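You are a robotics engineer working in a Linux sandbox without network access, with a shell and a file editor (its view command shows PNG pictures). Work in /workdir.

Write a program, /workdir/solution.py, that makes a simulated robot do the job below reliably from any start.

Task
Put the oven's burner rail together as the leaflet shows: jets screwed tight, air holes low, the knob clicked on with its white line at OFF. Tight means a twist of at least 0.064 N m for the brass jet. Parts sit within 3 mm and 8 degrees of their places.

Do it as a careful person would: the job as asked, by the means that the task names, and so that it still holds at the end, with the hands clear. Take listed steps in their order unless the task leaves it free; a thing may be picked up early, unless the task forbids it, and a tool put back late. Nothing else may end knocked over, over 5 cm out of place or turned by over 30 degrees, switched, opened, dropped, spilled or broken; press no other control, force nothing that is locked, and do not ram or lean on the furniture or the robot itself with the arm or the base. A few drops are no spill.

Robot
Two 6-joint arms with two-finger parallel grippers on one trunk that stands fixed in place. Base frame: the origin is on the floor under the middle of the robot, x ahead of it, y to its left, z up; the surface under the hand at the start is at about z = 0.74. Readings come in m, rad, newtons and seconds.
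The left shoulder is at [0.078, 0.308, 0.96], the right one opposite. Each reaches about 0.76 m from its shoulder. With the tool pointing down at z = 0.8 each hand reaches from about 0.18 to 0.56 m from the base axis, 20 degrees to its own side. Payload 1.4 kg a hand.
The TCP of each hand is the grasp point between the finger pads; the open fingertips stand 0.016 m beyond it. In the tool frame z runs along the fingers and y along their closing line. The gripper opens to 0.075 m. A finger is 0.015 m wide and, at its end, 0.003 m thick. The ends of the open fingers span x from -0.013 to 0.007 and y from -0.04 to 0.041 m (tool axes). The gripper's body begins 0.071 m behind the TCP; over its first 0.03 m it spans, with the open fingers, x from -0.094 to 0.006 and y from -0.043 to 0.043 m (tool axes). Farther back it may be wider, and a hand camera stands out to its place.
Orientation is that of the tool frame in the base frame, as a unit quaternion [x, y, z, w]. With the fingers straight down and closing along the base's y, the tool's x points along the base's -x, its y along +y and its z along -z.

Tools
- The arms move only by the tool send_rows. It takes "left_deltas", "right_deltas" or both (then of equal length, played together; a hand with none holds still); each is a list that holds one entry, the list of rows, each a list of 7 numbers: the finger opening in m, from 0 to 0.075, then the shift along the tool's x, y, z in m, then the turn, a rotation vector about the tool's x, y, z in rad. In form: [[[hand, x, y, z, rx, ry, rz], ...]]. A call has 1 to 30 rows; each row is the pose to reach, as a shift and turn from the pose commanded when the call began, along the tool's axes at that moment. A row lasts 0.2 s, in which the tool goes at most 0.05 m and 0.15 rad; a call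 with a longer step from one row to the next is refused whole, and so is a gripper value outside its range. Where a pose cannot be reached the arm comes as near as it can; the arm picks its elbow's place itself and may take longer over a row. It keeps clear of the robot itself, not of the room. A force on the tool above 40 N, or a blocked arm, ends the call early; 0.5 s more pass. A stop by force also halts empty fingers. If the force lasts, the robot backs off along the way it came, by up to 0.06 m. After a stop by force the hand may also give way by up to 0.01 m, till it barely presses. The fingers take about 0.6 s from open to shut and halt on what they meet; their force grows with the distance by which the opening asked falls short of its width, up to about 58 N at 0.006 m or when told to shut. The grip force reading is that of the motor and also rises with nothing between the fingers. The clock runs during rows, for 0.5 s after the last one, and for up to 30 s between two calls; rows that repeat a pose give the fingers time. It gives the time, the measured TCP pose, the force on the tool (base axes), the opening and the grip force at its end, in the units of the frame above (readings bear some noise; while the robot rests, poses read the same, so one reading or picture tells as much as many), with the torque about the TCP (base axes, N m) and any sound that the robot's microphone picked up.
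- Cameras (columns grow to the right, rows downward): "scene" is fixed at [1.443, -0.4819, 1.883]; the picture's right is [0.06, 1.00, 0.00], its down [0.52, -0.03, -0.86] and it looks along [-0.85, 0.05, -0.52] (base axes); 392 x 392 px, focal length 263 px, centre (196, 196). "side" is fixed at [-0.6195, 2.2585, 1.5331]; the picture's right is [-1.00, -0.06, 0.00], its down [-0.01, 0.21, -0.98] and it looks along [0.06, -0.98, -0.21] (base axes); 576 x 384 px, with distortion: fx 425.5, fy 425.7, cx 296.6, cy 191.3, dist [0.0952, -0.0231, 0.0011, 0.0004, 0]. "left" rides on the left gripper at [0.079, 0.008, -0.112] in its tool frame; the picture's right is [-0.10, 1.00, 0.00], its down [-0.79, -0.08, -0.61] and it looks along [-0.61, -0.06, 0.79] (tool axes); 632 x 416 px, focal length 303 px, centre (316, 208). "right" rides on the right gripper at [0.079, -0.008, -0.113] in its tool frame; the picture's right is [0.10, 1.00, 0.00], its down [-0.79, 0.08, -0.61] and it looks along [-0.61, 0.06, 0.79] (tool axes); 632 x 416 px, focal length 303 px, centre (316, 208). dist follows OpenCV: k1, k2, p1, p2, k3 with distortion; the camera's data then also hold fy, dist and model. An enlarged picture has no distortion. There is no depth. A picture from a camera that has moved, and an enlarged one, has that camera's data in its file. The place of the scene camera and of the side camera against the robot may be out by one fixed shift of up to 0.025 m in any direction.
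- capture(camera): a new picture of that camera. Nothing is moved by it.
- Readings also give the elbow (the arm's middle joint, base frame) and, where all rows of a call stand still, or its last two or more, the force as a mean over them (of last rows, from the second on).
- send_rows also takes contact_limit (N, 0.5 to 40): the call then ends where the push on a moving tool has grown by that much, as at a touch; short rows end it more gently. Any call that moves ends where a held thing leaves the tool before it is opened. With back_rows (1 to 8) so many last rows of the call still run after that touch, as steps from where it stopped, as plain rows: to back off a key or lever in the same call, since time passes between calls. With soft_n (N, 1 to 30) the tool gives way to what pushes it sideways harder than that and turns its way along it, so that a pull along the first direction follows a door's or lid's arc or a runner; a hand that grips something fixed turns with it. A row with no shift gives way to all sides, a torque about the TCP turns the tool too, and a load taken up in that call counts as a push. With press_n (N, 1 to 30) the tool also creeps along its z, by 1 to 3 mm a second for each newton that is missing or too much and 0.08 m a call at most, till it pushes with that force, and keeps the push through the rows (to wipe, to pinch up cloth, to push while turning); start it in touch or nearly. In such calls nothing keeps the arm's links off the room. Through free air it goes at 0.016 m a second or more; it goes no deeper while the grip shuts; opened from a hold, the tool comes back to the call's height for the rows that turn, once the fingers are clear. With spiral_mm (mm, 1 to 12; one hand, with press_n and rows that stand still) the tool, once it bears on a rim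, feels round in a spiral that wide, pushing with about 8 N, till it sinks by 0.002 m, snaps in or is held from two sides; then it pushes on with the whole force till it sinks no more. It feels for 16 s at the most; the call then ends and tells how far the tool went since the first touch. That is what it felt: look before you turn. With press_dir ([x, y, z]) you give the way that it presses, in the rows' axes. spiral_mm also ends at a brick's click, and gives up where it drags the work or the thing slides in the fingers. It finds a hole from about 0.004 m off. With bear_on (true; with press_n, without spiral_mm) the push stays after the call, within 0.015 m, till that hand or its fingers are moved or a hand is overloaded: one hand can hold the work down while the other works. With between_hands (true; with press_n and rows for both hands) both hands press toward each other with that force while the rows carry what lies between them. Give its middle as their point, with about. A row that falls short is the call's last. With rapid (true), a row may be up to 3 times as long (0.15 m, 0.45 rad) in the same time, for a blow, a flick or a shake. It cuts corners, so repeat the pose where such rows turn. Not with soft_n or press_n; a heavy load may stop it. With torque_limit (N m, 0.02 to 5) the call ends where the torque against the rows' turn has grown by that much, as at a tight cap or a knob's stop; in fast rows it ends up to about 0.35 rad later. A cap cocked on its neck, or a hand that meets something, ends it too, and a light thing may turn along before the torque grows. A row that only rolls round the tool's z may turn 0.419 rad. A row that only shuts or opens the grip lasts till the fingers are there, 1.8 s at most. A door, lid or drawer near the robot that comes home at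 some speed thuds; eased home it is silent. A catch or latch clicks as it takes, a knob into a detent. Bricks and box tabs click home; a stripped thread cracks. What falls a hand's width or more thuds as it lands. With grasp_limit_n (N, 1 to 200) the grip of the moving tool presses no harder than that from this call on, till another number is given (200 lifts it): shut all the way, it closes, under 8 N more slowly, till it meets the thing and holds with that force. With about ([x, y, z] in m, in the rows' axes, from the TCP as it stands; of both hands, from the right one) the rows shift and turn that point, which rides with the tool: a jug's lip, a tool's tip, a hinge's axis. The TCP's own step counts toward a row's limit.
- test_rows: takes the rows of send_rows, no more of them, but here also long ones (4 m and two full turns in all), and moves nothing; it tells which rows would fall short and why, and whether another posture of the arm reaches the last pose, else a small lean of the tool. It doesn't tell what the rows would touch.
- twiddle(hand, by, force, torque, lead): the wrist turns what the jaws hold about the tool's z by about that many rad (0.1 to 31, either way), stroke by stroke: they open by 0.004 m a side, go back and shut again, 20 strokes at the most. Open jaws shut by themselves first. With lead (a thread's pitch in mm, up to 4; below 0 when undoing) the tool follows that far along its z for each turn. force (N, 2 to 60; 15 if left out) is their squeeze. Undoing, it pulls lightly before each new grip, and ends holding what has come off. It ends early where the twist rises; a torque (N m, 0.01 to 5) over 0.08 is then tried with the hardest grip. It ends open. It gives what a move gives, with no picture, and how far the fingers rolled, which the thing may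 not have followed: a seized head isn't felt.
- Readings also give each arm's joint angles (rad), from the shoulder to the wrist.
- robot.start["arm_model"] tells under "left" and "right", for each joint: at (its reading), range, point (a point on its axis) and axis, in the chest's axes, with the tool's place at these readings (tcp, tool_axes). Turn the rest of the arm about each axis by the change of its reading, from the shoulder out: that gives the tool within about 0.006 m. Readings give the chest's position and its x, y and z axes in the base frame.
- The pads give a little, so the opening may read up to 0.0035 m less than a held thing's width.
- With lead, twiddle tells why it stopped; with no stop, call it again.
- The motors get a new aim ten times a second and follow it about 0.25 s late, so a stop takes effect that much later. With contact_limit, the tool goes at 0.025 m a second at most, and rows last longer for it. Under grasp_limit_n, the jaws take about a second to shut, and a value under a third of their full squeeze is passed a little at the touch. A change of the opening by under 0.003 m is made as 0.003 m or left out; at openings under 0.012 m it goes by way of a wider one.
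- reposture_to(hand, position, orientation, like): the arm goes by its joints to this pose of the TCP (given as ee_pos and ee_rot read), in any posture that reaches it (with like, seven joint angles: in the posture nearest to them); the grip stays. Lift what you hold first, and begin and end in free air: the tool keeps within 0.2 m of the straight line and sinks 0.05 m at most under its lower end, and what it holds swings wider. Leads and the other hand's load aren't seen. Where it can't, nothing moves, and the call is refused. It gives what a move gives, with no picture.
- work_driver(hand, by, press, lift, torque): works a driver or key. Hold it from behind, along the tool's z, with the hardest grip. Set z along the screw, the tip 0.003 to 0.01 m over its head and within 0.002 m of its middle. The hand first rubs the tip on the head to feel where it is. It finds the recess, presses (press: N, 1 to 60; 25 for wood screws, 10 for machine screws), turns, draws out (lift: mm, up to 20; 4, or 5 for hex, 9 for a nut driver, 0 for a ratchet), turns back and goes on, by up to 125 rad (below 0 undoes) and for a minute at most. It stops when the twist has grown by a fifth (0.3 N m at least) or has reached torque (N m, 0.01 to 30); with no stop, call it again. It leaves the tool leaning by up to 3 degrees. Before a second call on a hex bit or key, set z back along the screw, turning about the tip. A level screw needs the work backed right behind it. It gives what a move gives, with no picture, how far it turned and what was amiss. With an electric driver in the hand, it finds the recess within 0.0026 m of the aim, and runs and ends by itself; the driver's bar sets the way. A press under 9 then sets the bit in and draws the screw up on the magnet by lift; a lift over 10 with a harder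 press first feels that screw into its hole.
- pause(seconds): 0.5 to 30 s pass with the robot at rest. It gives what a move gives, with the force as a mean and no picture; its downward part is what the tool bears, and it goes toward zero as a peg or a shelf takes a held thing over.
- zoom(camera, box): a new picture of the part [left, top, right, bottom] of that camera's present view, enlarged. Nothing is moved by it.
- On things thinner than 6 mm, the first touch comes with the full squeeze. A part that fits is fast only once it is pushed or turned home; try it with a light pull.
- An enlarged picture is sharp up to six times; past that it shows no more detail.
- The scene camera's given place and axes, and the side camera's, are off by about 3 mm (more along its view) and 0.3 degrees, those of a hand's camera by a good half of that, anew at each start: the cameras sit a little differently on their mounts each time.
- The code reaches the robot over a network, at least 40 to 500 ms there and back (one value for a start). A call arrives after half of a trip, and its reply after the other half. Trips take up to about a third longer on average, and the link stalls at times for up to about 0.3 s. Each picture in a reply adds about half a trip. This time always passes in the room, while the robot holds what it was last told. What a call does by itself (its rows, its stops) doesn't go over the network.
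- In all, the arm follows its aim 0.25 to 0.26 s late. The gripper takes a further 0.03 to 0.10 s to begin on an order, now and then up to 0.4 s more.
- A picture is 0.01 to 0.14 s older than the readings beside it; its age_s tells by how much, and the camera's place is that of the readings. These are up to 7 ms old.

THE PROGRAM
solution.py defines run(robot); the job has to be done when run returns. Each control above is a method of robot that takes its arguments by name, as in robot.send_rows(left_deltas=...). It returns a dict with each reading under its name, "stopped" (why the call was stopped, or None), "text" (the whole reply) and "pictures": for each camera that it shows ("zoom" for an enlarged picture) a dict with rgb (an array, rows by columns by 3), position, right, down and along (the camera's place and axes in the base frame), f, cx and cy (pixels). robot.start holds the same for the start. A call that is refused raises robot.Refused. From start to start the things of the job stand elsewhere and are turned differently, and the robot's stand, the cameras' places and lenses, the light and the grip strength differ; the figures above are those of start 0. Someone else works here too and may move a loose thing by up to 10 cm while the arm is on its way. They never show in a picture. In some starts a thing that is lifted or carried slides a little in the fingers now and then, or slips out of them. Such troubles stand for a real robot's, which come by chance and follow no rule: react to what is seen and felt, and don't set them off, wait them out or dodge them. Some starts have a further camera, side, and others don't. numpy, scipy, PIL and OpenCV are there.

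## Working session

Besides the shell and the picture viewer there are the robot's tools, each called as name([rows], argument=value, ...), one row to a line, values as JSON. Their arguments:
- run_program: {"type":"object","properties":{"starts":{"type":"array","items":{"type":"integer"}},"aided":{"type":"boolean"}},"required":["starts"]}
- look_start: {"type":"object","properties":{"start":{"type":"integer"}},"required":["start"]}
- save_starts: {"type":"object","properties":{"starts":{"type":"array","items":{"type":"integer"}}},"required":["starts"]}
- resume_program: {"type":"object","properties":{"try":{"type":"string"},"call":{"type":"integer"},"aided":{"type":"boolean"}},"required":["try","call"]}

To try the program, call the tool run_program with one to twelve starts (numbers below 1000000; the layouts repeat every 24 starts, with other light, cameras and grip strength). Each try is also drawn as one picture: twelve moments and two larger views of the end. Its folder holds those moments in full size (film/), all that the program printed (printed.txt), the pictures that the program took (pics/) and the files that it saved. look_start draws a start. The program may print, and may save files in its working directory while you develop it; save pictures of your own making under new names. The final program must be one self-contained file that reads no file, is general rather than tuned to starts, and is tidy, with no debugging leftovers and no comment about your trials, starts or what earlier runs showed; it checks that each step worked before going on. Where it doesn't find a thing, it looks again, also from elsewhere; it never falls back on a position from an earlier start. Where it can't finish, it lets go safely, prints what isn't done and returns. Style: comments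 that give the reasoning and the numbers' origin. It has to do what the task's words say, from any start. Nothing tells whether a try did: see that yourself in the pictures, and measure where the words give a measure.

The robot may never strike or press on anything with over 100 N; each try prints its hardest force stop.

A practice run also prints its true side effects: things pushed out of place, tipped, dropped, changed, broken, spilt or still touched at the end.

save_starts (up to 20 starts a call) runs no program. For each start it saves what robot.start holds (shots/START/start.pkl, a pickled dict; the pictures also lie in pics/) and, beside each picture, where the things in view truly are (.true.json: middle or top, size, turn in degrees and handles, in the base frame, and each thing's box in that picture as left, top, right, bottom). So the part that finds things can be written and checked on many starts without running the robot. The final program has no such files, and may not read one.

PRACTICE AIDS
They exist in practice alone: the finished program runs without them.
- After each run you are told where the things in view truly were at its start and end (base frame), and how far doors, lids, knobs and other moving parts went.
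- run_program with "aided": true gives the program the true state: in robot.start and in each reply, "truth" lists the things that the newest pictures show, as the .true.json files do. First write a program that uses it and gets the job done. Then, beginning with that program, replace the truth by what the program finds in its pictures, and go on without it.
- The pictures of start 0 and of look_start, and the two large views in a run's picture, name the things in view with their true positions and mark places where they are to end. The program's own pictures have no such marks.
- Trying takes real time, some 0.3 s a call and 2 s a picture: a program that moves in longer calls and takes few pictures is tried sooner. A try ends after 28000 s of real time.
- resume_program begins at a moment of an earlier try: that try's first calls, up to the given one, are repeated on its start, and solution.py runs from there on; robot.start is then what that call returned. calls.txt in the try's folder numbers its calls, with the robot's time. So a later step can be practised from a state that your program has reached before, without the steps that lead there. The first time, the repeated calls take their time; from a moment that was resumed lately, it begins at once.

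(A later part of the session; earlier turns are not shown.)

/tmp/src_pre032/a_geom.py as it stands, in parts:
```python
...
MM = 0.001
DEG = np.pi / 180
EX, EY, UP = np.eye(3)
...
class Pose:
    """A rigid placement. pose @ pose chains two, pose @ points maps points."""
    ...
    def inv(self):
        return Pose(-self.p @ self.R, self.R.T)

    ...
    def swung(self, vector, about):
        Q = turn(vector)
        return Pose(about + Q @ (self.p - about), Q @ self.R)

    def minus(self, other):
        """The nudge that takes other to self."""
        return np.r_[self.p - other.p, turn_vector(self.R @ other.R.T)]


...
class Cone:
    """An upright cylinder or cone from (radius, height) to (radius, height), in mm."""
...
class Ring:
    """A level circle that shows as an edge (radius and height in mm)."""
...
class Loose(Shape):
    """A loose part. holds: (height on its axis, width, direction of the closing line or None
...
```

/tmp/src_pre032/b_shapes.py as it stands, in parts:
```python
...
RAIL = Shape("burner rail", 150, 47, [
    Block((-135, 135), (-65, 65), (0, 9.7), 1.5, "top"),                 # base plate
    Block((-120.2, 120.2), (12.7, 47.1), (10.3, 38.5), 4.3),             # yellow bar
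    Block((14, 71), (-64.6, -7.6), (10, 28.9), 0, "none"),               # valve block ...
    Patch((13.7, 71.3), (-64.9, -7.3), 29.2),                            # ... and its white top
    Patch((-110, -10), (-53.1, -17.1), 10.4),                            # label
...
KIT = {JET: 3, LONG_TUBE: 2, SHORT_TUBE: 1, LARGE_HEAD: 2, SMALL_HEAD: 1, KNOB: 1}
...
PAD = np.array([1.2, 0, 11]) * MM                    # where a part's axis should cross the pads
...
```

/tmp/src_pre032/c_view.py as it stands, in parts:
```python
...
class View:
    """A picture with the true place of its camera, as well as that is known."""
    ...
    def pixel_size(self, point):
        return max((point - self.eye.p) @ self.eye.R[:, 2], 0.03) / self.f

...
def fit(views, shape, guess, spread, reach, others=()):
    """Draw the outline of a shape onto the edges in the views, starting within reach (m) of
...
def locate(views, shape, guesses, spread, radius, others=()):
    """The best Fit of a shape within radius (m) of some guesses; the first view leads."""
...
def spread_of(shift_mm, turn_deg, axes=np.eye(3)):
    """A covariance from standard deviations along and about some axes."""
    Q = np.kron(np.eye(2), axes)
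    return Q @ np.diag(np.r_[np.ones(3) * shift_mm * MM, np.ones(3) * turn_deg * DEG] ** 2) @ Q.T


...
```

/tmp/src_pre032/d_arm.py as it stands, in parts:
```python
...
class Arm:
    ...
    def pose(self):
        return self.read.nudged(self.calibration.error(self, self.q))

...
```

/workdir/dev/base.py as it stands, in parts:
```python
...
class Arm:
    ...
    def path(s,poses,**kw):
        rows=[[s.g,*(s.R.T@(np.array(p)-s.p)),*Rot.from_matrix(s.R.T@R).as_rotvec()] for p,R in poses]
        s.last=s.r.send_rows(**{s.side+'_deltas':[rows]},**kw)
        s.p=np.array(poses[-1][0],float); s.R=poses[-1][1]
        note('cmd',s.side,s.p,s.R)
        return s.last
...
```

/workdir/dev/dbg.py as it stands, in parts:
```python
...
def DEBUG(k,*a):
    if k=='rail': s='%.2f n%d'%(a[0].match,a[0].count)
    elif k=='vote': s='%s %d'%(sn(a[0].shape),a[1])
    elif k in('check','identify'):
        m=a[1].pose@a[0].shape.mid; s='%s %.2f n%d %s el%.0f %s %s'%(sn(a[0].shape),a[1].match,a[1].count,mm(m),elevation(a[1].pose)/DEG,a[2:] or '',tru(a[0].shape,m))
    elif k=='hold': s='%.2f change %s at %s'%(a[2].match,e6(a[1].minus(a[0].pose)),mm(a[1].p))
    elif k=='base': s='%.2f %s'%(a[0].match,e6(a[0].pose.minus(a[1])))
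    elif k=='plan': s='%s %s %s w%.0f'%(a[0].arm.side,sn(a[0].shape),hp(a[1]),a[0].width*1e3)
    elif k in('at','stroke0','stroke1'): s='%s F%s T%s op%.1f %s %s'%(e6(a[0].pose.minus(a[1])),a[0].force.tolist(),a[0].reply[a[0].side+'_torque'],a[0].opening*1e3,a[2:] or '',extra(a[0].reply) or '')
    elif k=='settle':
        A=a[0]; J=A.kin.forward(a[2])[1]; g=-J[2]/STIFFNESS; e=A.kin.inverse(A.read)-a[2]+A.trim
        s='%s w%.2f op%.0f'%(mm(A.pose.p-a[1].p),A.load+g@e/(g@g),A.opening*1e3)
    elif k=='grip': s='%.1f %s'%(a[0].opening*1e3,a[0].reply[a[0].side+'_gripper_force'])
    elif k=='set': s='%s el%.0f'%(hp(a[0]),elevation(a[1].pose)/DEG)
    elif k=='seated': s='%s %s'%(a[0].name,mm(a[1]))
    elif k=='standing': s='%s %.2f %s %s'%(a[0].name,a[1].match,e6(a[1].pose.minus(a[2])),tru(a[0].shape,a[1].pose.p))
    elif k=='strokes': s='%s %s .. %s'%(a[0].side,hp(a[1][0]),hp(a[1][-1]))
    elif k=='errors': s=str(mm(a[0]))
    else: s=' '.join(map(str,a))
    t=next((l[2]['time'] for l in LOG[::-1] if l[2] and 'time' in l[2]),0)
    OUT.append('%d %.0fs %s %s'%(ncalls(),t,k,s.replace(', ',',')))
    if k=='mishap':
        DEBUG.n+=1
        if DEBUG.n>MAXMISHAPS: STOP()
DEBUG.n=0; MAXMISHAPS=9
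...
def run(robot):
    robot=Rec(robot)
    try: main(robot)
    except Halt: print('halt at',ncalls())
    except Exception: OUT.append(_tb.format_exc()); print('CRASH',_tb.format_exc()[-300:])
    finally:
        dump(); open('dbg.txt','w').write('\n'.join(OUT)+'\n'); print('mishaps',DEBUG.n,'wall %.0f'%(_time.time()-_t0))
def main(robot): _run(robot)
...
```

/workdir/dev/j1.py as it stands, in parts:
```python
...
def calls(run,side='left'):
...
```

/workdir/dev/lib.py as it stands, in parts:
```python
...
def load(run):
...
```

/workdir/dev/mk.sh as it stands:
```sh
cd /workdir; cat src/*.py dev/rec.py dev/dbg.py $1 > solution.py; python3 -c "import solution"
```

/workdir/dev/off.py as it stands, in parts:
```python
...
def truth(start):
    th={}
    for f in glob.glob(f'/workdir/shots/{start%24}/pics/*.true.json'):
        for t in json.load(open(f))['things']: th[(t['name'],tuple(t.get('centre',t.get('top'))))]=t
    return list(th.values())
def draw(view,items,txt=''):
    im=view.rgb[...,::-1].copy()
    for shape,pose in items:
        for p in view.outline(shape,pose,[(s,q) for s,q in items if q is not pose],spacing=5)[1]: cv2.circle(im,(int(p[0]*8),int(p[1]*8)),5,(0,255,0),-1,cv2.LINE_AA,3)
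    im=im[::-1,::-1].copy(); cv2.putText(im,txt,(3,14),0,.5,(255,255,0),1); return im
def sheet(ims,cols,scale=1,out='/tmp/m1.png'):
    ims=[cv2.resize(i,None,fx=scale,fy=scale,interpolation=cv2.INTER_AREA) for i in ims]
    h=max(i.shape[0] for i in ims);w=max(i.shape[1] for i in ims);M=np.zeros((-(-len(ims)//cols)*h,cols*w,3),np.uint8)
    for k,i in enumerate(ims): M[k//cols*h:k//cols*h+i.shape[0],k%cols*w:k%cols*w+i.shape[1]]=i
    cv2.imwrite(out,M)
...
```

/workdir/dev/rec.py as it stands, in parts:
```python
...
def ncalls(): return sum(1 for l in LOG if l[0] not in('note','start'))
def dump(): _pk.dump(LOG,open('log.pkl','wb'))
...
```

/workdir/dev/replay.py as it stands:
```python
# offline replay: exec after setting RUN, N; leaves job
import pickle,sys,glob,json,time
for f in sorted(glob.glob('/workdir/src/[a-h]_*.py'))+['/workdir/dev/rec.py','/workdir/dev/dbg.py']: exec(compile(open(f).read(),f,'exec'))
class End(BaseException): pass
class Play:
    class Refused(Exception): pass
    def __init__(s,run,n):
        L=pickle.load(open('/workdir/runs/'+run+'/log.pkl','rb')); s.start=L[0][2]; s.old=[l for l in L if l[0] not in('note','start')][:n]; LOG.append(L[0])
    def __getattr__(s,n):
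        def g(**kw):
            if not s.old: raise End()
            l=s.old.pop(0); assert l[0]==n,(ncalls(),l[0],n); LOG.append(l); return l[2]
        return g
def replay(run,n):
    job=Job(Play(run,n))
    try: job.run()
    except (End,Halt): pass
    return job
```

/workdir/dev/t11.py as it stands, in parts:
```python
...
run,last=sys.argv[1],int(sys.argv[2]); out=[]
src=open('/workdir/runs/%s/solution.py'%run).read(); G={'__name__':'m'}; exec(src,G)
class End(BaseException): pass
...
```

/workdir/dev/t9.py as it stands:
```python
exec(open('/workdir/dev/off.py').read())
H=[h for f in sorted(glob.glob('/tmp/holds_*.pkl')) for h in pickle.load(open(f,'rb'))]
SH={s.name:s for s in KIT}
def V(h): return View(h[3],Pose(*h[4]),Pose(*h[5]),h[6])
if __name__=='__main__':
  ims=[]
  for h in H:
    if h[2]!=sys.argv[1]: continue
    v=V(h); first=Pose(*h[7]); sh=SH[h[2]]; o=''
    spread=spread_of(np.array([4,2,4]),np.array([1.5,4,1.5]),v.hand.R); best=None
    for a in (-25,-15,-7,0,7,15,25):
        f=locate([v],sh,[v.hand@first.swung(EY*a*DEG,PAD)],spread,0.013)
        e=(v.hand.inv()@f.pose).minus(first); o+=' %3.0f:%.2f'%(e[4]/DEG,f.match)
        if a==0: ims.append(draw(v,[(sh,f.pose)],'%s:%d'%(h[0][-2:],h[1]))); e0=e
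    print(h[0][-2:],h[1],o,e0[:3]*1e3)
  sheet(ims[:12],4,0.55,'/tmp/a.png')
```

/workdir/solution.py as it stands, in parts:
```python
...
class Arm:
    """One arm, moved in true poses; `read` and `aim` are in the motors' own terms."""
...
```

```bash
cd /workdir; cat > dev/t12.py <<'EOF'
import sys
sys.argv=['x']; __name__='y'
exec(open('/workdir/dev/t9.py').read())
def spread_hold(hand,pose):
    cov=spread_of(np.array([1,2,1]),1,hand.R)
    slide=np.r_[UP*4*MM,0,0,0]
    y=hand.R[:,1]; pivot=np.r_[np.cross(y,pose.p-hand@PAD),y]*5*DEG
    return cov+np.outer(slide,slide)+np.outer(pivot,pivot)
for h in H:
    v=V(h); first=Pose(*h[7]); sh=SH[h[2]]
    fits={}
    for a in (0,-8,8,-16,16,-26,26):
        g=v.hand@first.swung(EY*a*DEG,PAD)
        fits[a]=locate([v],sh,[g],spread_hold(v.hand,g),0.013)
    a=max(fits,key=lambda a:fits[a].match-0.005*abs(a)); f=fits[a]
    e=f.pose.minus(v.hand@first); 
    el=(v.hand.inv()@f.pose).minus(first)
    loose=locate([v],sh,[v.hand@first.swung(EY*a*DEG,PAD)],spread_of(np.array([4,2,4]),np.array([1.5,4,1.5]),v.hand.R),0.013)
    print(h[0][:3],h[0][-2:],h[1],h[2][:8],'a%d'%a,'%.2f (loose %.2f)'%(f.match,loose.match),'tool',el[:3]*1e3,el[3:]/DEG,'dz %.1f'%(e[2]*1e3),'op%.0f'%(h[6]*1e3))
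EOF
time python3 dev/t12.py
```

```text
029 50 43 gas knob a0 0.85 (loose 0.85) tool [-0.4  1.1  3.1] [-0.3 -2.6 -0.1] dz -2.7 op31
029 50 46 gas knob a0 0.90 (loose 0.90) tool [-0.4  1.1  3.2] [-0.4 -2.3 -0.1] dz -2.9 op31
029 50 50 gas knob a0 0.88 (loose 0.89) tool [-0.2  1.1  3.1] [-0.5 -1.8  0. ] dz -2.9 op31
029 50 53 gas knob a0 0.89 (loose 0.89) tool [-0.2  1.1  3.1] [-0.5 -1.7  0.1] dz -2.8 op31
029 50 71 brass je a0 0.75 (loose 0.76) tool [ 0.4  0.1 -0.1] [ 0.2  0.1 -0.2] dz -0.2 op16
029 50 86 brass je a0 0.73 (loose 0.72) tool [ 0.3 -0.7 -0.2] [-0.1  0.   0. ] dz 0.1 op17
029 50 89 brass je a0 0.76 (loose 0.76) tool [ 0.3 -0.6 -0.4] [-0.2 -0.5  0.1] dz 0.3 op17
029 50 95 brass je a0 0.78 (loose 0.78) tool [ 0.3 -0.6 -0.6] [-0.1 -1.1  0. ] dz 0.5 op17
029 50 161 long mix a0 0.83 (loose 0.83) tool [0.8 0.4 0.8] [-0.2  0.3  0.1] dz -1.0 op24
029 50 164 long mix a0 0.84 (loose 0.84) tool [0.3 0.4 0.9] [-0.2 -0.3  0.1] dz -1.0 op24
029 50 169 long mix a0 0.83 (loose 0.83) tool [-0.8  0.5  1.3] [-0.3 -1.2  0.1] dz -1.0 op24
029 50 184 large bu a-8 0.58 (loose 0.61) tool [-2.1 -0.7 -4.5] [ 0.3 -6.1 -0.1] dz 5.0 op55
029 50 187 large bu a0 0.57 (loose 0.59) tool [-0.6 -1.  -0.2] [ 0.1 -0.8 -0. ] dz 0.4 op55
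029 50 194 large bu a-8 0.61 (loose 0.61) tool [-2.4 -0.8 -3.3] [ 0.1 -7.7 -0. ] dz 3.9 op55
029 50 224 brass je a0 0.77 (loose 0.77) tool [ 0.8 -0.8  0.3] [ 0.   0.4 -0. ] dz -0.8 op16
029 50 239 brass je a0 0.70 (loose 0.70) tool [ 0.2 -0.1 -0.3] [-0.1  0.2  0. ] dz 0.3 op17
029 50 242 brass je a0 0.76 (loose 0.77) tool [ 0.6 -0.1 -0.8] [ 0.  0. -0.] dz 0.8 op17
029 50 248 brass je a0 0.75 (loose 0.67) tool [ 0.4 -0.  -1. ] [-0.4 -0.2  0. ] dz 1.0 op16
029 55 40 gas knob a0 0.81 (loose 0.81) tool [-0.2  1.3 -0.3] [-0.1  0.1 -0.2] dz 0.4 op11
029 55 43 gas knob a0 0.86 (loose 0.86) tool [-0.3  1.4 -0.2] [-0.1  0.1 -0.2] dz 0.3 op11
029 55 48 gas knob a0 0.89 (loose 0.89) tool [-0.3  1.4  0.2] [-0.2  0.5 -0.1] dz -0.1 op11
029 55 51 gas knob a0 0.85 (loose 0.85) tool [-0.3  1.4  0.1] [-0.2  0.4  0. ] dz 0.1 op11
029 55 66 brass je a0 0.74 (loose 0.74) tool [ 0.4 -0.8 -0.8] [-0.1  0.3 -0.2] dz 0.9 op17
029 55 81 brass je a0 0.78 (loose 0.79) tool [ 0.   0.1 -0.1] [ 0.3 -0.5 -0.2] dz 0.0 op17
029 55 84 brass je a0 0.74 (loose 0.77) tool [ 0.2  0.1 -0.3] [ 0.2 -0.5 -0.2] dz 0.1 op17
029 55 88 brass je a0 0.81 (loose 0.82) tool [ 0.1  0.1 -0.3] [ 0.2 -1.9 -0.1] dz 0.2 op17
029 55 177 long mix a0 0.71 (loose 0.70) tool [ 0.1 -0.5  1.6] [-0.1 -0.1  0.1] dz -1.3 op24
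029 55 180 long mix a0 0.77 (loose 0.77) tool [ 0.1 -0.6  1.6] [-0.1 -0.1  0.1] dz -1.3 op24
029 55 187 long mix a0 0.74 (loose 0.76) tool [ 4.4 -1.1 -2.2] [ 0.2  5.6 -0.2] dz -2.3 op24
029 55 191 long mix a0 0.80 (loose 0.81) tool [ 4. -1. -2.] [ 0.2  4.4 -0.2] dz -1.9 op24
029 55 209 long mix a0 0.67 (loose 0.67) tool [0.  0.8 0.2] [ 0.1  0.5 -0.1] dz -0.2 op24
029 55 214 long mix a0 0.70 (loose 0.71) tool [-1.5  0.7  1.4] [ 0.1 -0.6 -0.1] dz -0.3 op24
029 55 219 long mix a0 0.72 (loose 0.72) tool [-1.7  0.7  1.5] [ 0.1 -0.7 -0.1] dz -0.3 op24
029 57 48 gas knob a0 0.79 (loose 0.79) tool [ 0.4  1.9 -0.8] [-0.2  0.3  0.1] dz 0.5 op31
029 57 51 gas knob a0 0.79 (loose 0.79) tool [ 0.5  1.9 -0.9] [-0.1  0.5  0.1] dz 0.5 op31
029 57 56 gas knob a0 0.80 (loose 0.80) tool [ 0.7  1.8 -1.1] [-0.1  0.7  0.1] dz 0.7 op31
029 57 59 gas knob a0 0.81 (loose 0.81) tool [ 0.7  1.8 -1.1] [-0.1  0.7  0.1] dz 0.7 op31
029 57 77 brass je a0 0.74 (loose 0.75) tool [ 0.3  1.  -0.1] [0.  0.3 0. ] dz 0.2 op17
029 57 94 brass je a0 0.75 (loose 0.81) tool [2.  1.2 0.8] [-0.   2.1  0. ] dz -1.4 op17
029 57 97 brass je a0 0.73 (loose 0.79) tool [1.9 1.2 0.8] [-0.1  1.8  0.1] dz -1.4 op17
029 57 101 brass je a0 0.75 (loose 0.79) tool [1.8 1.2 0.5] [ 0.1 -0.7 -0. ] dz -1.0 op17
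029 57 165 long mix a0 0.81 (loose 0.81) tool [0.5 0.  0.5] [ 0.6 -0.  -0.2] dz -0.6 op24
029 57 168 long mix a0 0.78 (loose 0.78) tool [ 0.5 -0.   0.6] [ 0.7  0.  -0.2] dz -0.7 op24
029 57 173 long mix a-8 0.72 (loose 0.72) tool [-3.7 -0.1  2. ] [ 0.7 -4.1 -0.3] dz -0.6 op24
029 57 188 large bu a0 0.60 (loose 0.60) tool [-0.6  2.2  0.5] [ 0.1 -0.7 -0. ] dz -0.3 op55
029 57 191 large bu a0 0.57 (loose 0.59) tool [-0.3  2.2  0.2] [ 0.1 -0.5 -0. ] dz -0.1 op55
029 57 195 large bu a0 0.56 (loose 0.57) tool [-0.5  2.2  0.5] [ 0.1 -0.7 -0. ] dz -0.3 op55
029 57 212 brass je a0 0.76 (loose 0.76) tool [-1.7  0.9  1. ] [-0.2 -0.  -0.3] dz -1.8 op17
029 57 227 brass je a0 0.75 (loose 0.76) tool [ 0.2  0.2 -0.2] [-0.1  0.1  0. ] dz 0.2 op17
029 57 230 brass je a0 0.74 (loose 0.74) tool [ 0.2  0.2 -0.3] [-0. -0.  0.] dz 0.3 op17
029 57 235 brass je a0 0.76 (loose 0.76) tool [ 0.1  0.2 -0.5] [-0.  -0.5  0. ] dz 0.5 op17
029 57 240 brass je a0 0.74 (loose 0.75) tool [ 0.   0.3 -1. ] [-0.  -1.4  0. ] dz 1.0 op17
029 59 40 gas knob a0 0.89 (loose 0.90) tool [-0.2 -0.   0.1] [0.1 0.4 0.1] dz -0.0 op31
029 59 43 gas knob a0 0.90 (loose 0.90) tool [-0.1 -0.  -0. ] [0.2 0.5 0. ] dz 0.0 op31
029 59 47 gas knob a0 0.89 (loose 0.89) tool [-0.1  0.   0. ] [0.1 0.6 0.2] dz 0.0 op31
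029 59 53 gas knob a0 0.89 (loose 0.89) tool [-0.2 -0.   0. ] [0.1 0.4 0.1] dz 0.0 op31
029 59 60 gas knob a0 0.89 (loose 0.90) tool [-0.  -0.  -0.1] [0.1 0.8 0.1] dz 0.1 op31
029 59 63 gas knob a0 0.91 (loose 0.91) tool [-0.  -0.1 -0.2] [ 0.2  0.7 -0. ] dz 0.2 op31
029 59 81 brass je a0 0.72 (loose 0.74) tool [ 0.  -0.3 -1.1] [ 0.1  0.1 -0.1] dz 0.8 op17
029 59 96 brass je a0 0.62 (loose 0.61) tool [-0.2 -1.3 -0.4] [-0.3  0.2 -0. ] dz 0.4 op17
029 59 101 brass je a0 0.59 (loose 0.60) tool [-0.3 -1.2 -0.2] [-0.4  0.4  0. ] dz 0.1 op17
029 59 104 brass je a0 0.60 (loose 0.62) tool [-0.2 -1.2 -0.5] [-0.4  0.2 -0. ] dz 0.3 op17
029 59 109 brass je a0 0.63 (loose 0.63) tool [-0.4 -1.2 -0.1] [-0.5  0.3 -0. ] dz -0.2 op17
029 59 124 brass je a-8 0.62 (loose 0.62) tool [-0.1 -1.3 -0.2] [ 0.1 -1.2 -0. ] dz 0.2 op17
029 59 127 brass je a0 0.60 (loose 0.63) tool [ 0.2 -1.8  0.8] [ 0.3  2.8 -0.1] dz -0.8 op17
029 59 131 brass je a0 0.67 (loose 0.65) tool [ 0.5 -1.5 -0. ] [ 0.5  3.2 -0.2] dz -0.1 op17
029 62 58 gas knob a0 0.82 (loose 0.83) tool [-0.8  3.4  0.7] [-0.5 -0.5  0.3] dz -0.1 op32
029 62 61 gas knob a0 0.83 (loose 0.84) tool [-0.6  3.4  0.7] [-0.6 -0.1  0.2] dz -0.2 op32
029 62 65 gas knob a0 0.85 (loose 0.85) tool [-0.5  3.4  0.4] [-0.7 -0.2  0.3] dz -0.1 op32
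029 62 68 gas knob a0 0.81 (loose 0.83) tool [-0.3  3.3  0.2] [-0.5  0.   0.2] dz 0.0 op32
029 65 40 gas knob a0 0.74 (loose 0.75) tool [-0.2  1.7  0.1] [-0.6 -0.7  0.1] dz -0.0 op11
029 65 43 gas knob a0 0.78 (loose 0.79) tool [-0.2  1.7  0. ] [-0.6 -0.9  0.1] dz 0.0 op11
029 65 50 gas knob a0 0.82 (loose 0.82) tool [-0.1  1.7  0.3] [-0.6 -0.3  0.2] dz -0.3 op11
029 65 53 gas knob a0 0.82 (loose 0.82) tool [-0.1  1.7  0.3] [-0.8 -0.1  0. ] dz -0.3 op11
029 65 71 brass je a0 0.71 (loose 0.75) tool [ 0.3  1.2 -0.1] [ 0.1 -1.6 -0.1] dz -0.1 op17
029 65 74 brass je a0 0.64 (loose 0.68) tool [ 0.4  1.1 -0.1] [ 0.2 -1.5 -0.1] dz -0.1 op17
029 65 80 brass je a0 0.69 (loose 0.71) tool [ 0.1  1.1 -0.4] [ 0.1 -3.1 -0. ] dz 0.3 op17
029 65 85 brass je a0 0.72 (loose 0.74) tool [-0.3  1.2 -0.2] [ 0.1 -5.3 -0.1] dz 0.3 op17
031 59 41 brass je a0 0.74 (loose 0.76) tool [-0.1 -0.7 -1.4] [ 0.1  0.4 -0.1] dz 1.0 op17
031 59 56 brass je a0 0.60 (loose 0.58) tool [-0.2 -0.9 -0.6] [0.1 0.  0. ] dz 0.6 op17
031 59 59 brass je a0 0.61 (loose 0.61) tool [ 0.  -0.8 -0.9] [-0.1  0.  -0. ] dz 0.9 op17
031 59 63 brass je a0 0.60 (loose 0.61) tool [-0.  -1.3  0. ] [ 0.5  3.1 -0. ] dz -0.0 op17
031 59 127 brass je a0 0.74 (loose 0.74) tool [ 0.3 -2.3 -0.5] [-0.1  0.4  0.4] dz 0.6 op17
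031 59 142 brass je a0 0.69 (loose 0.66) tool [ 0.4 -1.1 -0.5] [-0.   0.7 -0.1] dz 0.4 op17
031 59 158 brass je a0 0.65 (loose 0.65) tool [-0.9 -1.9  0.1] [ 0.  -0.1  0. ] dz -0.6 op17
031 59 173 brass je a0 0.67 (loose 0.67) tool [-0.2 -1.1  0.6] [ 0.2  0.7 -0. ] dz -0.6 op17
031 59 176 brass je a0 0.67 (loose 0.67) tool [-0.2 -1.1  0.6] [ 0.2  0.7 -0. ] dz -0.6 op17
031 59 180 brass je a0 0.66 (loose 0.65) tool [ 0.  -1.2  0.5] [ 0.3  0.9 -0.1] dz -0.4 op17
031 59 187 brass je a0 0.64 (loose 0.64) tool [-0.1 -1.   0.1] [ 0.3 -0.4 -0.1] dz -0.1 op17
031 59 212 brass je a0 0.80 (loose 0.80) tool [ 0.  -2.5  0. ] [0.  0.  0.2] dz -0.0 op17
031 59 227 brass je a0 0.78 (loose 0.78) tool [ 1.9 -0.6  1.5] [-0.   1.1  0. ] dz -2.4 op17
031 59 243 brass je a0 0.62 (loose 0.61) tool [ 0.1 -1.5 -0.6] [0.1 0.1 0. ] dz 0.6 op17
031 59 246 brass je a0 0.60 (loose 0.58) tool [ 0.  -1.6 -0.4] [0.2 0.1 0. ] dz 0.4 op17
031 59 250 brass je a0 0.58 (loose 0.57) tool [ 0.1 -1.6 -0.4] [ 0.3  1.1 -0. ] dz 0.4 op17
031 59 255 brass je a0 0.61 (loose 0.56) tool [ 0.1 -1.6 -0.3] [ 0.3  1.1 -0. ] dz 0.3 op17
031 59 280 long mix a0 0.90 (loose 0.90) tool [-0.1 -1.   0.3] [-0.6 -0.   0.2] dz -0.2 op24
031 59 307 long mix a0 0.91 (loose 0.91) tool [-0.2 -0.8  0.6] [-0.1  0.1  0. ] dz -0.5 op24
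031 59 321 long mix a0 0.90 (loose 0.90) tool [-0.5 -1.2  0.4] [-0.   0.1  0. ] dz -0.2 op24
031 59 335 long mix a0 0.91 (loose 0.91) tool [-0.4 -1.3  0.6] [-0.3 -0.1  0.1] dz -0.4 op24
031 59 349 long mix a0 0.90 (loose 0.90) tool [-0.5 -0.7  0.2] [-0.5 -0.1  0.2] dz -0.0 op24
031 59 363 long mix a0 0.91 (loose 0.91) tool [-0.3 -0.9  0.2] [-0.5  0.1  0.2] dz -0.1 op24
031 59 377 long mix a0 0.91 (loose 0.91) tool [ 0.  -0.1  0.4] [ 0.  0. -0.] dz -0.4 op24
031 59 391 long mix a0 0.89 (loose 0.90) tool [ 0.4 -1.6  0.6] [-0.2  0.2  0.1] dz -0.7 op24
real	0m16.738s
user	0m16.735s
sys	0m0.130s
```

```bash
cd /workdir; cat > dev/t13.py <<'EOF'
exec(open('/workdir/dev/off.py').read())
S=[h for f in sorted(glob.glob('/tmp/sights_*.pkl')) for h in pickle.load(open(f,'rb'))]
SH={s.name:s for s in [*KIT,RAIL]}
def V(v): return View(v[0],Pose(*v[1]),Pose(*v[2]),v[3])
if __name__=='__main__':
    ims=[]
    for s in S:
        if s[0]=='head':
            v=V(s[3][0]); print(s[1][-2:],s[2],s[5],'%.2f'%s[6],'px %.2f'%(v.pixel_size(s[4][0])*1e3),end=' | ')
            if v.f>400 and s[6]>0.4 and 'large' in s[5]: ims.append((s[6],draw(v,[(SH[s[5]],Pose(*s[4]))],'%s:%d %.2f'%(s[1][-2:],s[2],s[6]))))
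    ims.sort(key=lambda x:x[0]); n=len(ims)
    sheet([ims[k][1] for k in (0,n//2,3*n//4,n-1)],2,1,'/tmp/a.png')
EOF
python3 dev/t13.py | cut -c1-3000
```

```text
55 7 small burner head 0.59 px 0.25 | 55 8 small burner head 0.18 px 0.24 | 55 9 small burner head 0.11 px 0.24 | 55 10 small burner head 0.16 px 0.25 | 55 11 large burner head 0.76 px 0.28 | 55 12 large burner head 0.61 px 0.27 | 55 22 small burner head 0.77 px 0.95 | 55 26 small burner head 0.75 px 1.16 | 55 45 large burner head 0.60 px 0.88 | 55 270 small burner head 0.67 px 0.95 | 55 270 large burner head 0.74 px 0.77 | 55 544 small burner head 0.57 px 0.54 | 55 544 large burner head 0.73 px 1.07 | 55 544 large burner head 0.63 px 0.53 | 55 546 large burner head 0.47 px 0.25 | 55 548 small burner head 0.65 px 0.90 | 65 5 small burner head 0.67 px 0.25 | 65 6 small burner head 0.13 px 0.25 | 65 7 small burner head 0.12 px 0.25 | 65 8 small burner head 0.12 px 0.25 | 65 9 large burner head 0.64 px 0.27 | 65 10 large burner head 0.56 px 0.27 | 65 21 small burner head 0.76 px 0.93 | 65 21 large burner head 0.88 px 1.03 | 65 31 large burner head 0.73 px 0.89 | 65 256 small burner head 0.14 px 0.25 | 65 256 small burner head 0.13 px 0.23 | 65 256 small burner head 0.26 px 0.24 | 65 256 small burner head 0.25 px 0.25 | 
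```

View /tmp/a.png

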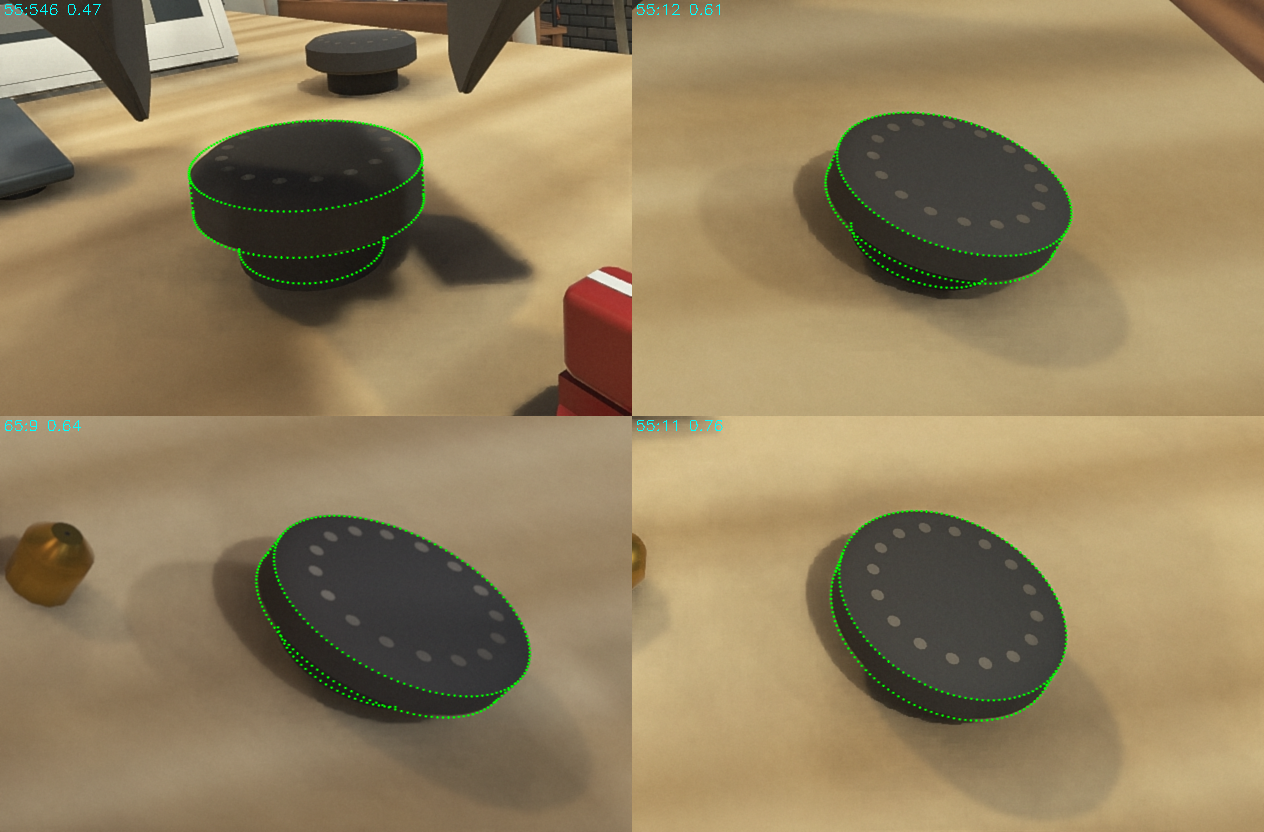

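```bash
cd /workdir; cat > /tmp/x.py <<'EOF'
exec(open('/workdir/dev/off.py').read())
for t in truth(7): print({k:v for k,v in t.items() if k not in('box','handles')})
EOF
python3 /tmp/x.py
cat > dev/t14.py <<'EOF'
__name__='y'
exec(open('/workdir/dev/t13.py').read())
H=[h for f in sorted(glob.glob('/tmp/holds_*.pkl')) for h in pickle.load(open(f,'rb'))]
ims=[]
s=[s for s in S if s[0]=='head' and s[2]==546][0]; v=V(s[3][0])
def br(im): return np.clip(255*(im/255.)**0.5,0,255).astype(np.uint8)
ims.append(br(draw(v,[])))
for h in H:
    if 'head' in h[2] and h[1] in(184,188,195): ims.append(br(draw(View(h[3],Pose(*h[4]),Pose(*h[5]),h[6]),[])))
sheet(ims,2,1,'/tmp/a.png')
EOF
python3 dev/t14.py
```

```text
{'name': 'burner rail', 'centre': [0.625, 0.267, 0.763], 'size': [0.271, 0.13, 0.047], 'yaw': -91.0, 'tilt': 0, 'foot_top_z': [0.74, 0.787]}
{'name': 'long mixer tube', 'centre': [0.5, 0.278, 0.777], 'size': [0.025, 0.025, 0.075], 'yaw': 152.0, 'tilt': 0, 'foot_top_z': [0.74, 0.815]}
{'name': 'large burner head', 'centre': [0.594, -0.018, 0.753], 'size': [0.056, 0.056, 0.026], 'yaw': 87.0, 'tilt': 0, 'foot_top_z': [0.74, 0.766]}
{'name': 'short mixer tube', 'centre': [0.395, 0.47, 0.765], 'size': [0.025, 0.025, 0.05], 'yaw': -46.0, 'tilt': 0, 'foot_top_z': [0.74, 0.79]}
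{'name': 'small burner head', 'centre': [0.407, -0.011, 0.753], 'size': [0.042, 0.042, 0.026], 'yaw': 119.0, 'tilt': 0, 'foot_top_z': [0.74, 0.766]}
{'name': 'long mixer tube', 'centre': [0.399, 0.24, 0.777], 'size': [0.025, 0.025, 0.075], 'yaw': 11.0, 'tilt': 0, 'foot_top_z': [0.74, 0.815]}
{'name': 'large burner head', 'centre': [0.473, 0.097, 0.753], 'size': [0.056, 0.056, 0.026], 'yaw': 18.0, 'tilt': 0, 'foot_top_z': [0.74, 0.766]}
{'name': 'brass jet', 'centre': [0.49, 0.498, 0.749], 'size': [0.018, 0.018, 0.022], 'yaw': -119.0, 'tilt': 90, 'foot_top_z': [0.74, 0.758]}
{'name': 'brass jet', 'centre': [0.443, 0.402, 0.749], 'size': [0.018, 0.018, 0.022], 'yaw': -122.0, 'tilt': 90, 'foot_top_z': [0.74, 0.758]}
{'name': 'brass jet', 'centre': [0.503, 0.18, 0.749], 'size': [0.018, 0.018, 0.022], 'yaw': -59.0, 'tilt': 90, 'foot_top_z': [0.74, 0.758]}
{'name': 'gas knob', 'centre': [0.385, 0.099, 0.753], 'size': [0.034, 0.034, 0.026], 'yaw': -92.0, 'tilt': 0, 'foot_top_z': [0.74, 0.766]}
```

View /tmp/a.png

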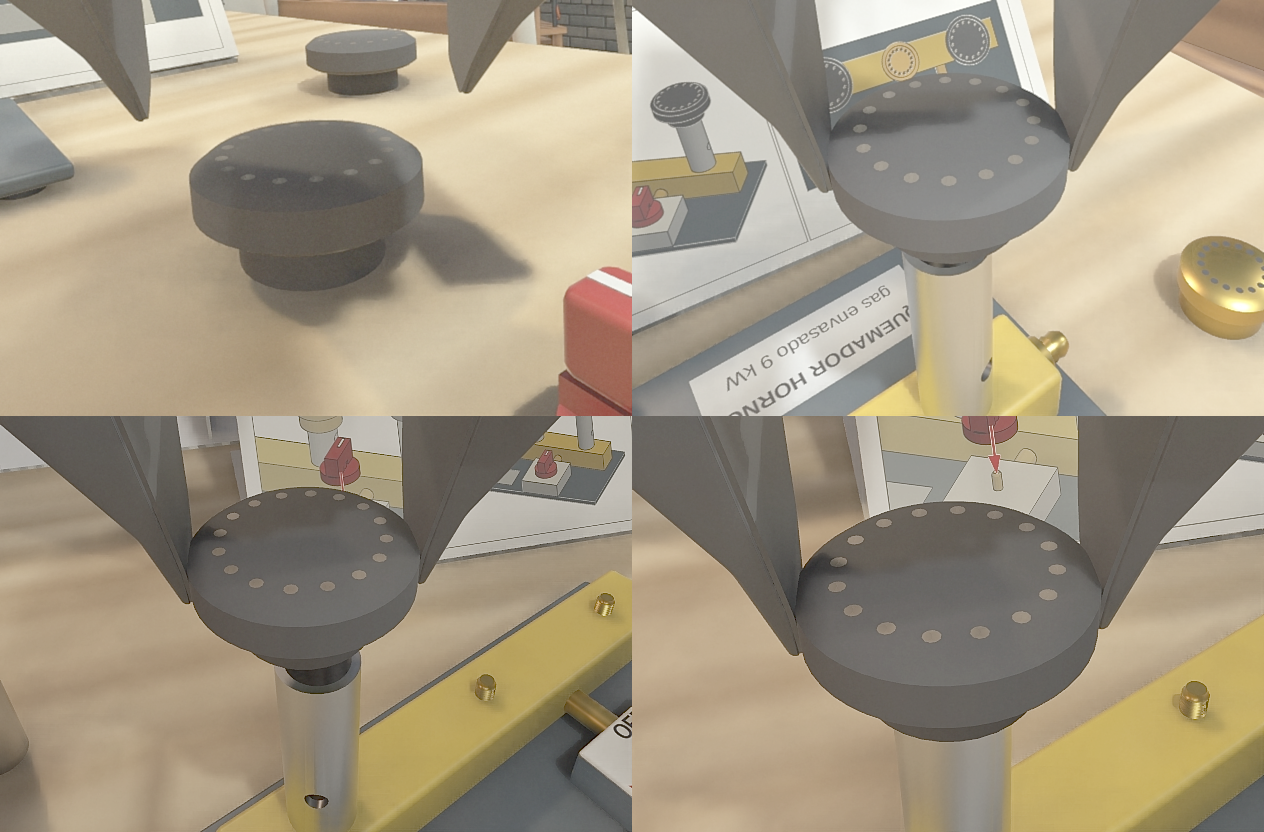

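```bash
cd /workdir; cat > dev/fitrec.py <<'EOF'

FITS=[]; _depth=[0]; _look=Arm.look; _locate=locate; _fit=fit
def _P(p): return (p.p,p.R)
def _lk(s,*a):
    v=_look(s,*a); v.call=ncalls(); return v
Arm.look=_lk
def _wrap(f,kind):
    def g(views,shape,guesses,spread,radius,others=()):
        import sys as _s
        _depth[0]+=1
        try: r=f(views,shape,guesses,spread,radius,others)
        finally: _depth[0]-=1
        if not _depth[0] and r.pose is not None:
            fr=_s._getframe(1)
            while fr.f_code.co_name.startswith('<'): fr=fr.f_back
            FITS.append(dict(kind=kind,by=fr.f_code.co_name,views=[(v.call,_P(v.eye),_P(v.hand),v.opening) for v in views],shape=shape.name,
                guesses=[_P(x) for x in (guesses if kind=='locate' else [guesses])],spread=spread,radius=radius,others=[(s.name,_P(p)) for s,p in others],pose=_P(r.pose),match=r.match,count=r.count))
        return r
    return g
locate=_wrap(_locate,'locate'); fit=_wrap(_fit,'fit')
EOF
sed -i 's#cat src/\*.py dev/rec.py dev/dbg.py#cat src/*.py dev/rec.py dev/fitrec.py dev/dbg.py#' dev/mk.sh
sed -i "s#dump(); open('dbg.txt'#dump(); _pk.dump(FITS,open('fits.pkl','wb')); open('dbg.txt'#" dev/dbg.py
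sed -i "s#'/workdir/dev/rec.py','/workdir/dev/dbg.py'#'/workdir/dev/rec.py','/workdir/dev/fitrec.py','/workdir/dev/dbg.py'#" dev/replay.py
cat > dev/t15.py <<'EOF'
# replay a run with its own sources and write runs/RUN/fits.pkl
import sys,pickle
run=sys.argv[1]; last=int(sys.argv[2]) if len(sys.argv)>2 else 10**6
G={'__name__':'m'}; exec(open('/workdir/runs/%s/solution.py'%run).read(),G); exec(open('/workdir/dev/fitrec.py').read(),G)
class End(BaseException): pass
class Play:
    class Refused(Exception): pass
    def __init__(s):
        L=pickle.load(open('/workdir/runs/'+run+'/log.pkl','rb')); s.start=L[0][2]; s.old=[l for l in L if l[0] not in('note','start')][:last]; G['LOG'].append(L[0])
    def __getattr__(s,n):
        def g(**kw):
            if not s.old: raise End()
            l=s.old.pop(0); assert l[0]==n; G['LOG'].append(l); return l[2]
        return g
G['MAXMISHAPS']=99
try: G['main'](Play())
except (End,AssertionError) as e: print(run,repr(e),G['ncalls']())
pickle.dump(G['FITS'],open('/tmp/fits_%s.pkl'%run,'wb'))
EOF
cat > dev/fl.py <<'EOF'
# loader of recorded fits
exec(open('/workdir/dev/off.py').read())
import os
SH={s.name:s for s in [*KIT,RAIL]}
class Run:
    def __init__(s,run):
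        s.run=run; L=pickle.load(open('/workdir/runs/%s/log.pkl'%run,'rb')); s.calls=[L[0]]+[l for l in L if l[0] not in('note','start')]
        f='/workdir/runs/%s/fits.pkl'%run
        s.fits=pickle.load(open(f if os.path.exists(f) else '/tmp/fits_%s.pkl'%run,'rb'))
        for f in s.fits: f['call']=max(v[0] for v in f['views']); f['run']=s
    def view(s,v):
        r=s.calls[v[0]]; pic=r[2]['pictures']['zoom' if r[0]=='zoom' else r[1]['camera']]
        return View(pic,Pose(*v[1]),Pose(*v[2]),v[3])
def VS(f): return [f['run'].view(v) for v in f['views']]
def OT(f): return [(SH[n],Pose(*p)) for n,p in f['others']]
def GS(f): return [Pose(*g) for g in f['guesses']]
def tag(f): return '%s:%d'%(f['run'].run.split('start')[1],f['call'])
EOF
export OMP_NUM_THREADS=1; time (python3 dev/t15.py 031_start50 & python3 dev/t15.py 031_start55 & wait); ls -la /tmp/fits_*
```

```text
The burner rail is put together.
Stopped: no way was found. Not done: first burner head, middle burner head, last burner head, knob.
-rw-r--r-- 1 agent agent  475317 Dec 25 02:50 /tmp/fits_031_start50.pkl
-rw-r--r-- 1 agent agent 1497017 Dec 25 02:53 /tmp/fits_031_start55.pkl
real	4m20.602s
user	5m51.146s
sys	0m3.208s
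```

```bash
cd /workdir; export OMP_NUM_THREADS=1; (python3 dev/t15.py 031_start65 > /tmp/t15_65.txt 2>&1 &) ; cat > dev/t16.py <<'EOF'
exec(open('/workdir/dev/fl.py').read())
from scipy.optimize import minimize
RS=[Run('031_start50'),Run('031_start55')]
for name,r0 in(('large',28),('small',21)):
    F=[];seen=set()
    for R in RS:
        for f in sorted(R.fits,key=lambda f:-f['match']):
            if f['shape'].startswith(name+' burner') and f['match']>0.45 and (R.run,f['call']) not in seen:
                v=VS(f)[0]
                if v.pixel_size(f['pose'][0])<0.4e-3: seen.add((R.run,f['call'])); F.append((f,v))
    F=F[:14]
    def mk(x):
        rs,z0,z1,r=x
        return Loose('h',r,26,[Cone((rs,0),(rs,z0)),Cone((r,z0),(r,z1)),Cone((r,z1),(r/2,26)),Ring(rs,0),Ring(r,z0),Ring(r,z1)],[(16,2*r,None)],[(90,0)],25,1)
    def ev(x):
        sh=mk(x); out=[]
        for f,v in F:
            g=Pose(*f['pose']); out.append(fit([v],sh,g,spread_of(3,1),2.5*MM,OT(f)).match)
        return np.array(out)
    x0=np.array([18,12,22,r0],float); print(name,[tag(f) for f,_ in F]); print(np.round(ev(x0)*100))
    res=minimize(lambda x:-ev(x).mean(),x0,method='Nelder-Mead',options=dict(maxfev=90,initial_simplex=[x0,*(x0+np.diag([-1.5,1.5,1,0.5]))]))
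    print(np.round(res.x*10)/10,np.round(ev(res.x)*100))
EOF
time python3 dev/t16.py
```

```text
large ['50:422', '50:14', '50:470', '50:394', '50:440', '50:476', '50:376', '50:436', '50:432', '50:429', '50:6', '50:390', '50:383', '50:386']
[84. 78. 77. 77. 73. 73. 70. 69. 69. 69. 74. 65. 63. 60.]
[17.5 11.3 20.6 28.8] [94. 92. 91. 93. 83. 90. 89. 82. 82. 79. 89. 85. 61. 52.]
small ['50:473', '50:418', '50:400', '50:5', '50:13', '50:410', '50:414', '50:407', '55:7']
[72. 65. 65. 61. 56. 51. 53. 48. 59.]
[17.8 13.8 22.7 20.7] [84. 84. 84. 86. 86. 76. 78. 66. 88.]
real	1m6.576s
user	1m3.599s
sys	0m0.785s
```

```bash
cd /workdir; export OMP_NUM_THREADS=1; cat > dev/t16.py <<'EOF'
exec(open('/workdir/dev/fl.py').read())
RS=[Run('031_start50'),Run('031_start55')]
F=[];seen=set()
for R in RS:
    for f in sorted(R.fits,key=lambda f:-f['match']):
        if 'head' in f['shape'] and f['match']>0.44 and (R.run,f['call']) not in seen:
            v=VS(f)[0]
            if v.pixel_size(f['pose'][0])<0.4e-3: seen.add((R.run,f['call'])); F.append((f,v))
F=[x for x in F if x[0]['call']<=546]
def mk(rs,z0,z1,r):
    return Loose('h',r,26,[Cone((rs,0),(rs,z0)),Cone((r,z0),(r,z1)),Cone((r,z1),(r/2,26)),Ring(rs,0),Ring(r,z0),Ring(r,z1)],[(16,2*r,None)],[(90,0)],25,1)
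def ev(x):
    sh={'large burner head':mk(*x,28),'small burner head':mk(*x,21)}; out=[]
    for f,v in F:
        g=Pose(*f['pose']); out.append(fit([v],sh[f['shape']],g,spread_of(3,0.5),2.5*MM,OT(f)).match)
    return np.array(out)
L=np.array(['large' in f['shape'] for f,_ in F])
for rs in (16.5,17,17.5,18):
    print(rs,end=': ')
    for z0 in (11,12,13,14,15):
        e=ev((rs,z0,z0+9)); print('%d %.3f/%.3f '%(z0,e[L].mean(),e[~L].mean()),end='')
    print()
EOF
time python3 dev/t16.py
```

```text
16.5: 11 0.802/0.624 12 0.795/0.620 13 0.792/0.616 14 0.792/0.610 15 0.785/0.622 
17: 11 0.801/0.622 12 0.795/0.617 13 0.789/0.631 14 0.783/0.610 15 0.791/0.672 
17.5: 11 0.794/0.632 12 0.796/0.633 13 0.783/0.634 14 0.779/0.671 15 0.802/0.683 
18: 11 0.795/0.640 12 0.794/0.651 13 0.780/0.684 14 0.798/0.764 15 0.785/0.643 
real	0m17.768s
user	0m16.883s
sys	0m0.605s
```

```bash
cd /workdir; export OMP_NUM_THREADS=1; cat >> dev/t16.py <<'EOF'
EOF
python3 - <<'EOF'
s=open('/workdir/dev/t16.py').read().split('L=np.array')[0]
exec(s)
def br(im): return np.clip(255*(im/255.)**0.6,0,255).astype(np.uint8)
ims=[]
print([ (tag(f),f['shape'][0]) for f,_ in F])
print(np.round(ev((18,14,23))*100)); print(np.round(ev((17,11,20))*100))
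for f,v in F:
    if tag(f) in('55:546','50:386','50:407','50:400'):
        sh=mk(18,14,23,28 if 'large' in f['shape'] else 21); r=fit([v],sh,Pose(*f['pose']),spread_of(3,0.5),2.5*MM,OT(f))
        ims.append(br(draw(v,[(sh,r.pose)],tag(f)+' %.2f'%r.match)))
sheet(ims,2,1,'/tmp/a.png')
EOF
```

```text
[('50:422', 'l'), ('50:14', 'l'), ('50:470', 'l'), ('50:394', 'l'), ('50:440', 'l'), ('50:476', 'l'), ('50:473', 's'), ('50:376', 'l'), ('50:436', 'l'), ('50:432', 'l'), ('50:429', 'l'), ('50:6', 'l'), ('50:418', 's'), ('50:400', 's'), ('50:390', 'l'), ('50:383', 'l'), ('50:5', 's'), ('50:386', 'l'), ('50:13', 's'), ('50:410', 's'), ('50:414', 's'), ('50:407', 's'), ('55:11', 'l'), ('55:12', 'l'), ('55:7', 's'), ('55:546', 'l')]
[93. 90. 91. 93. 83. 89. 84. 84. 81. 83. 78. 73. 85. 84. 85. 47. 86. 47. 85. 52. 75. 50. 88. 94. 89. 56.]
[93. 92. 91. 93. 83. 90. 74. 89. 82. 83. 78. 78. 71. 72. 85. 49. 73. 45. 69. 40. 42. 43. 94. 86. 76. 52.]
```

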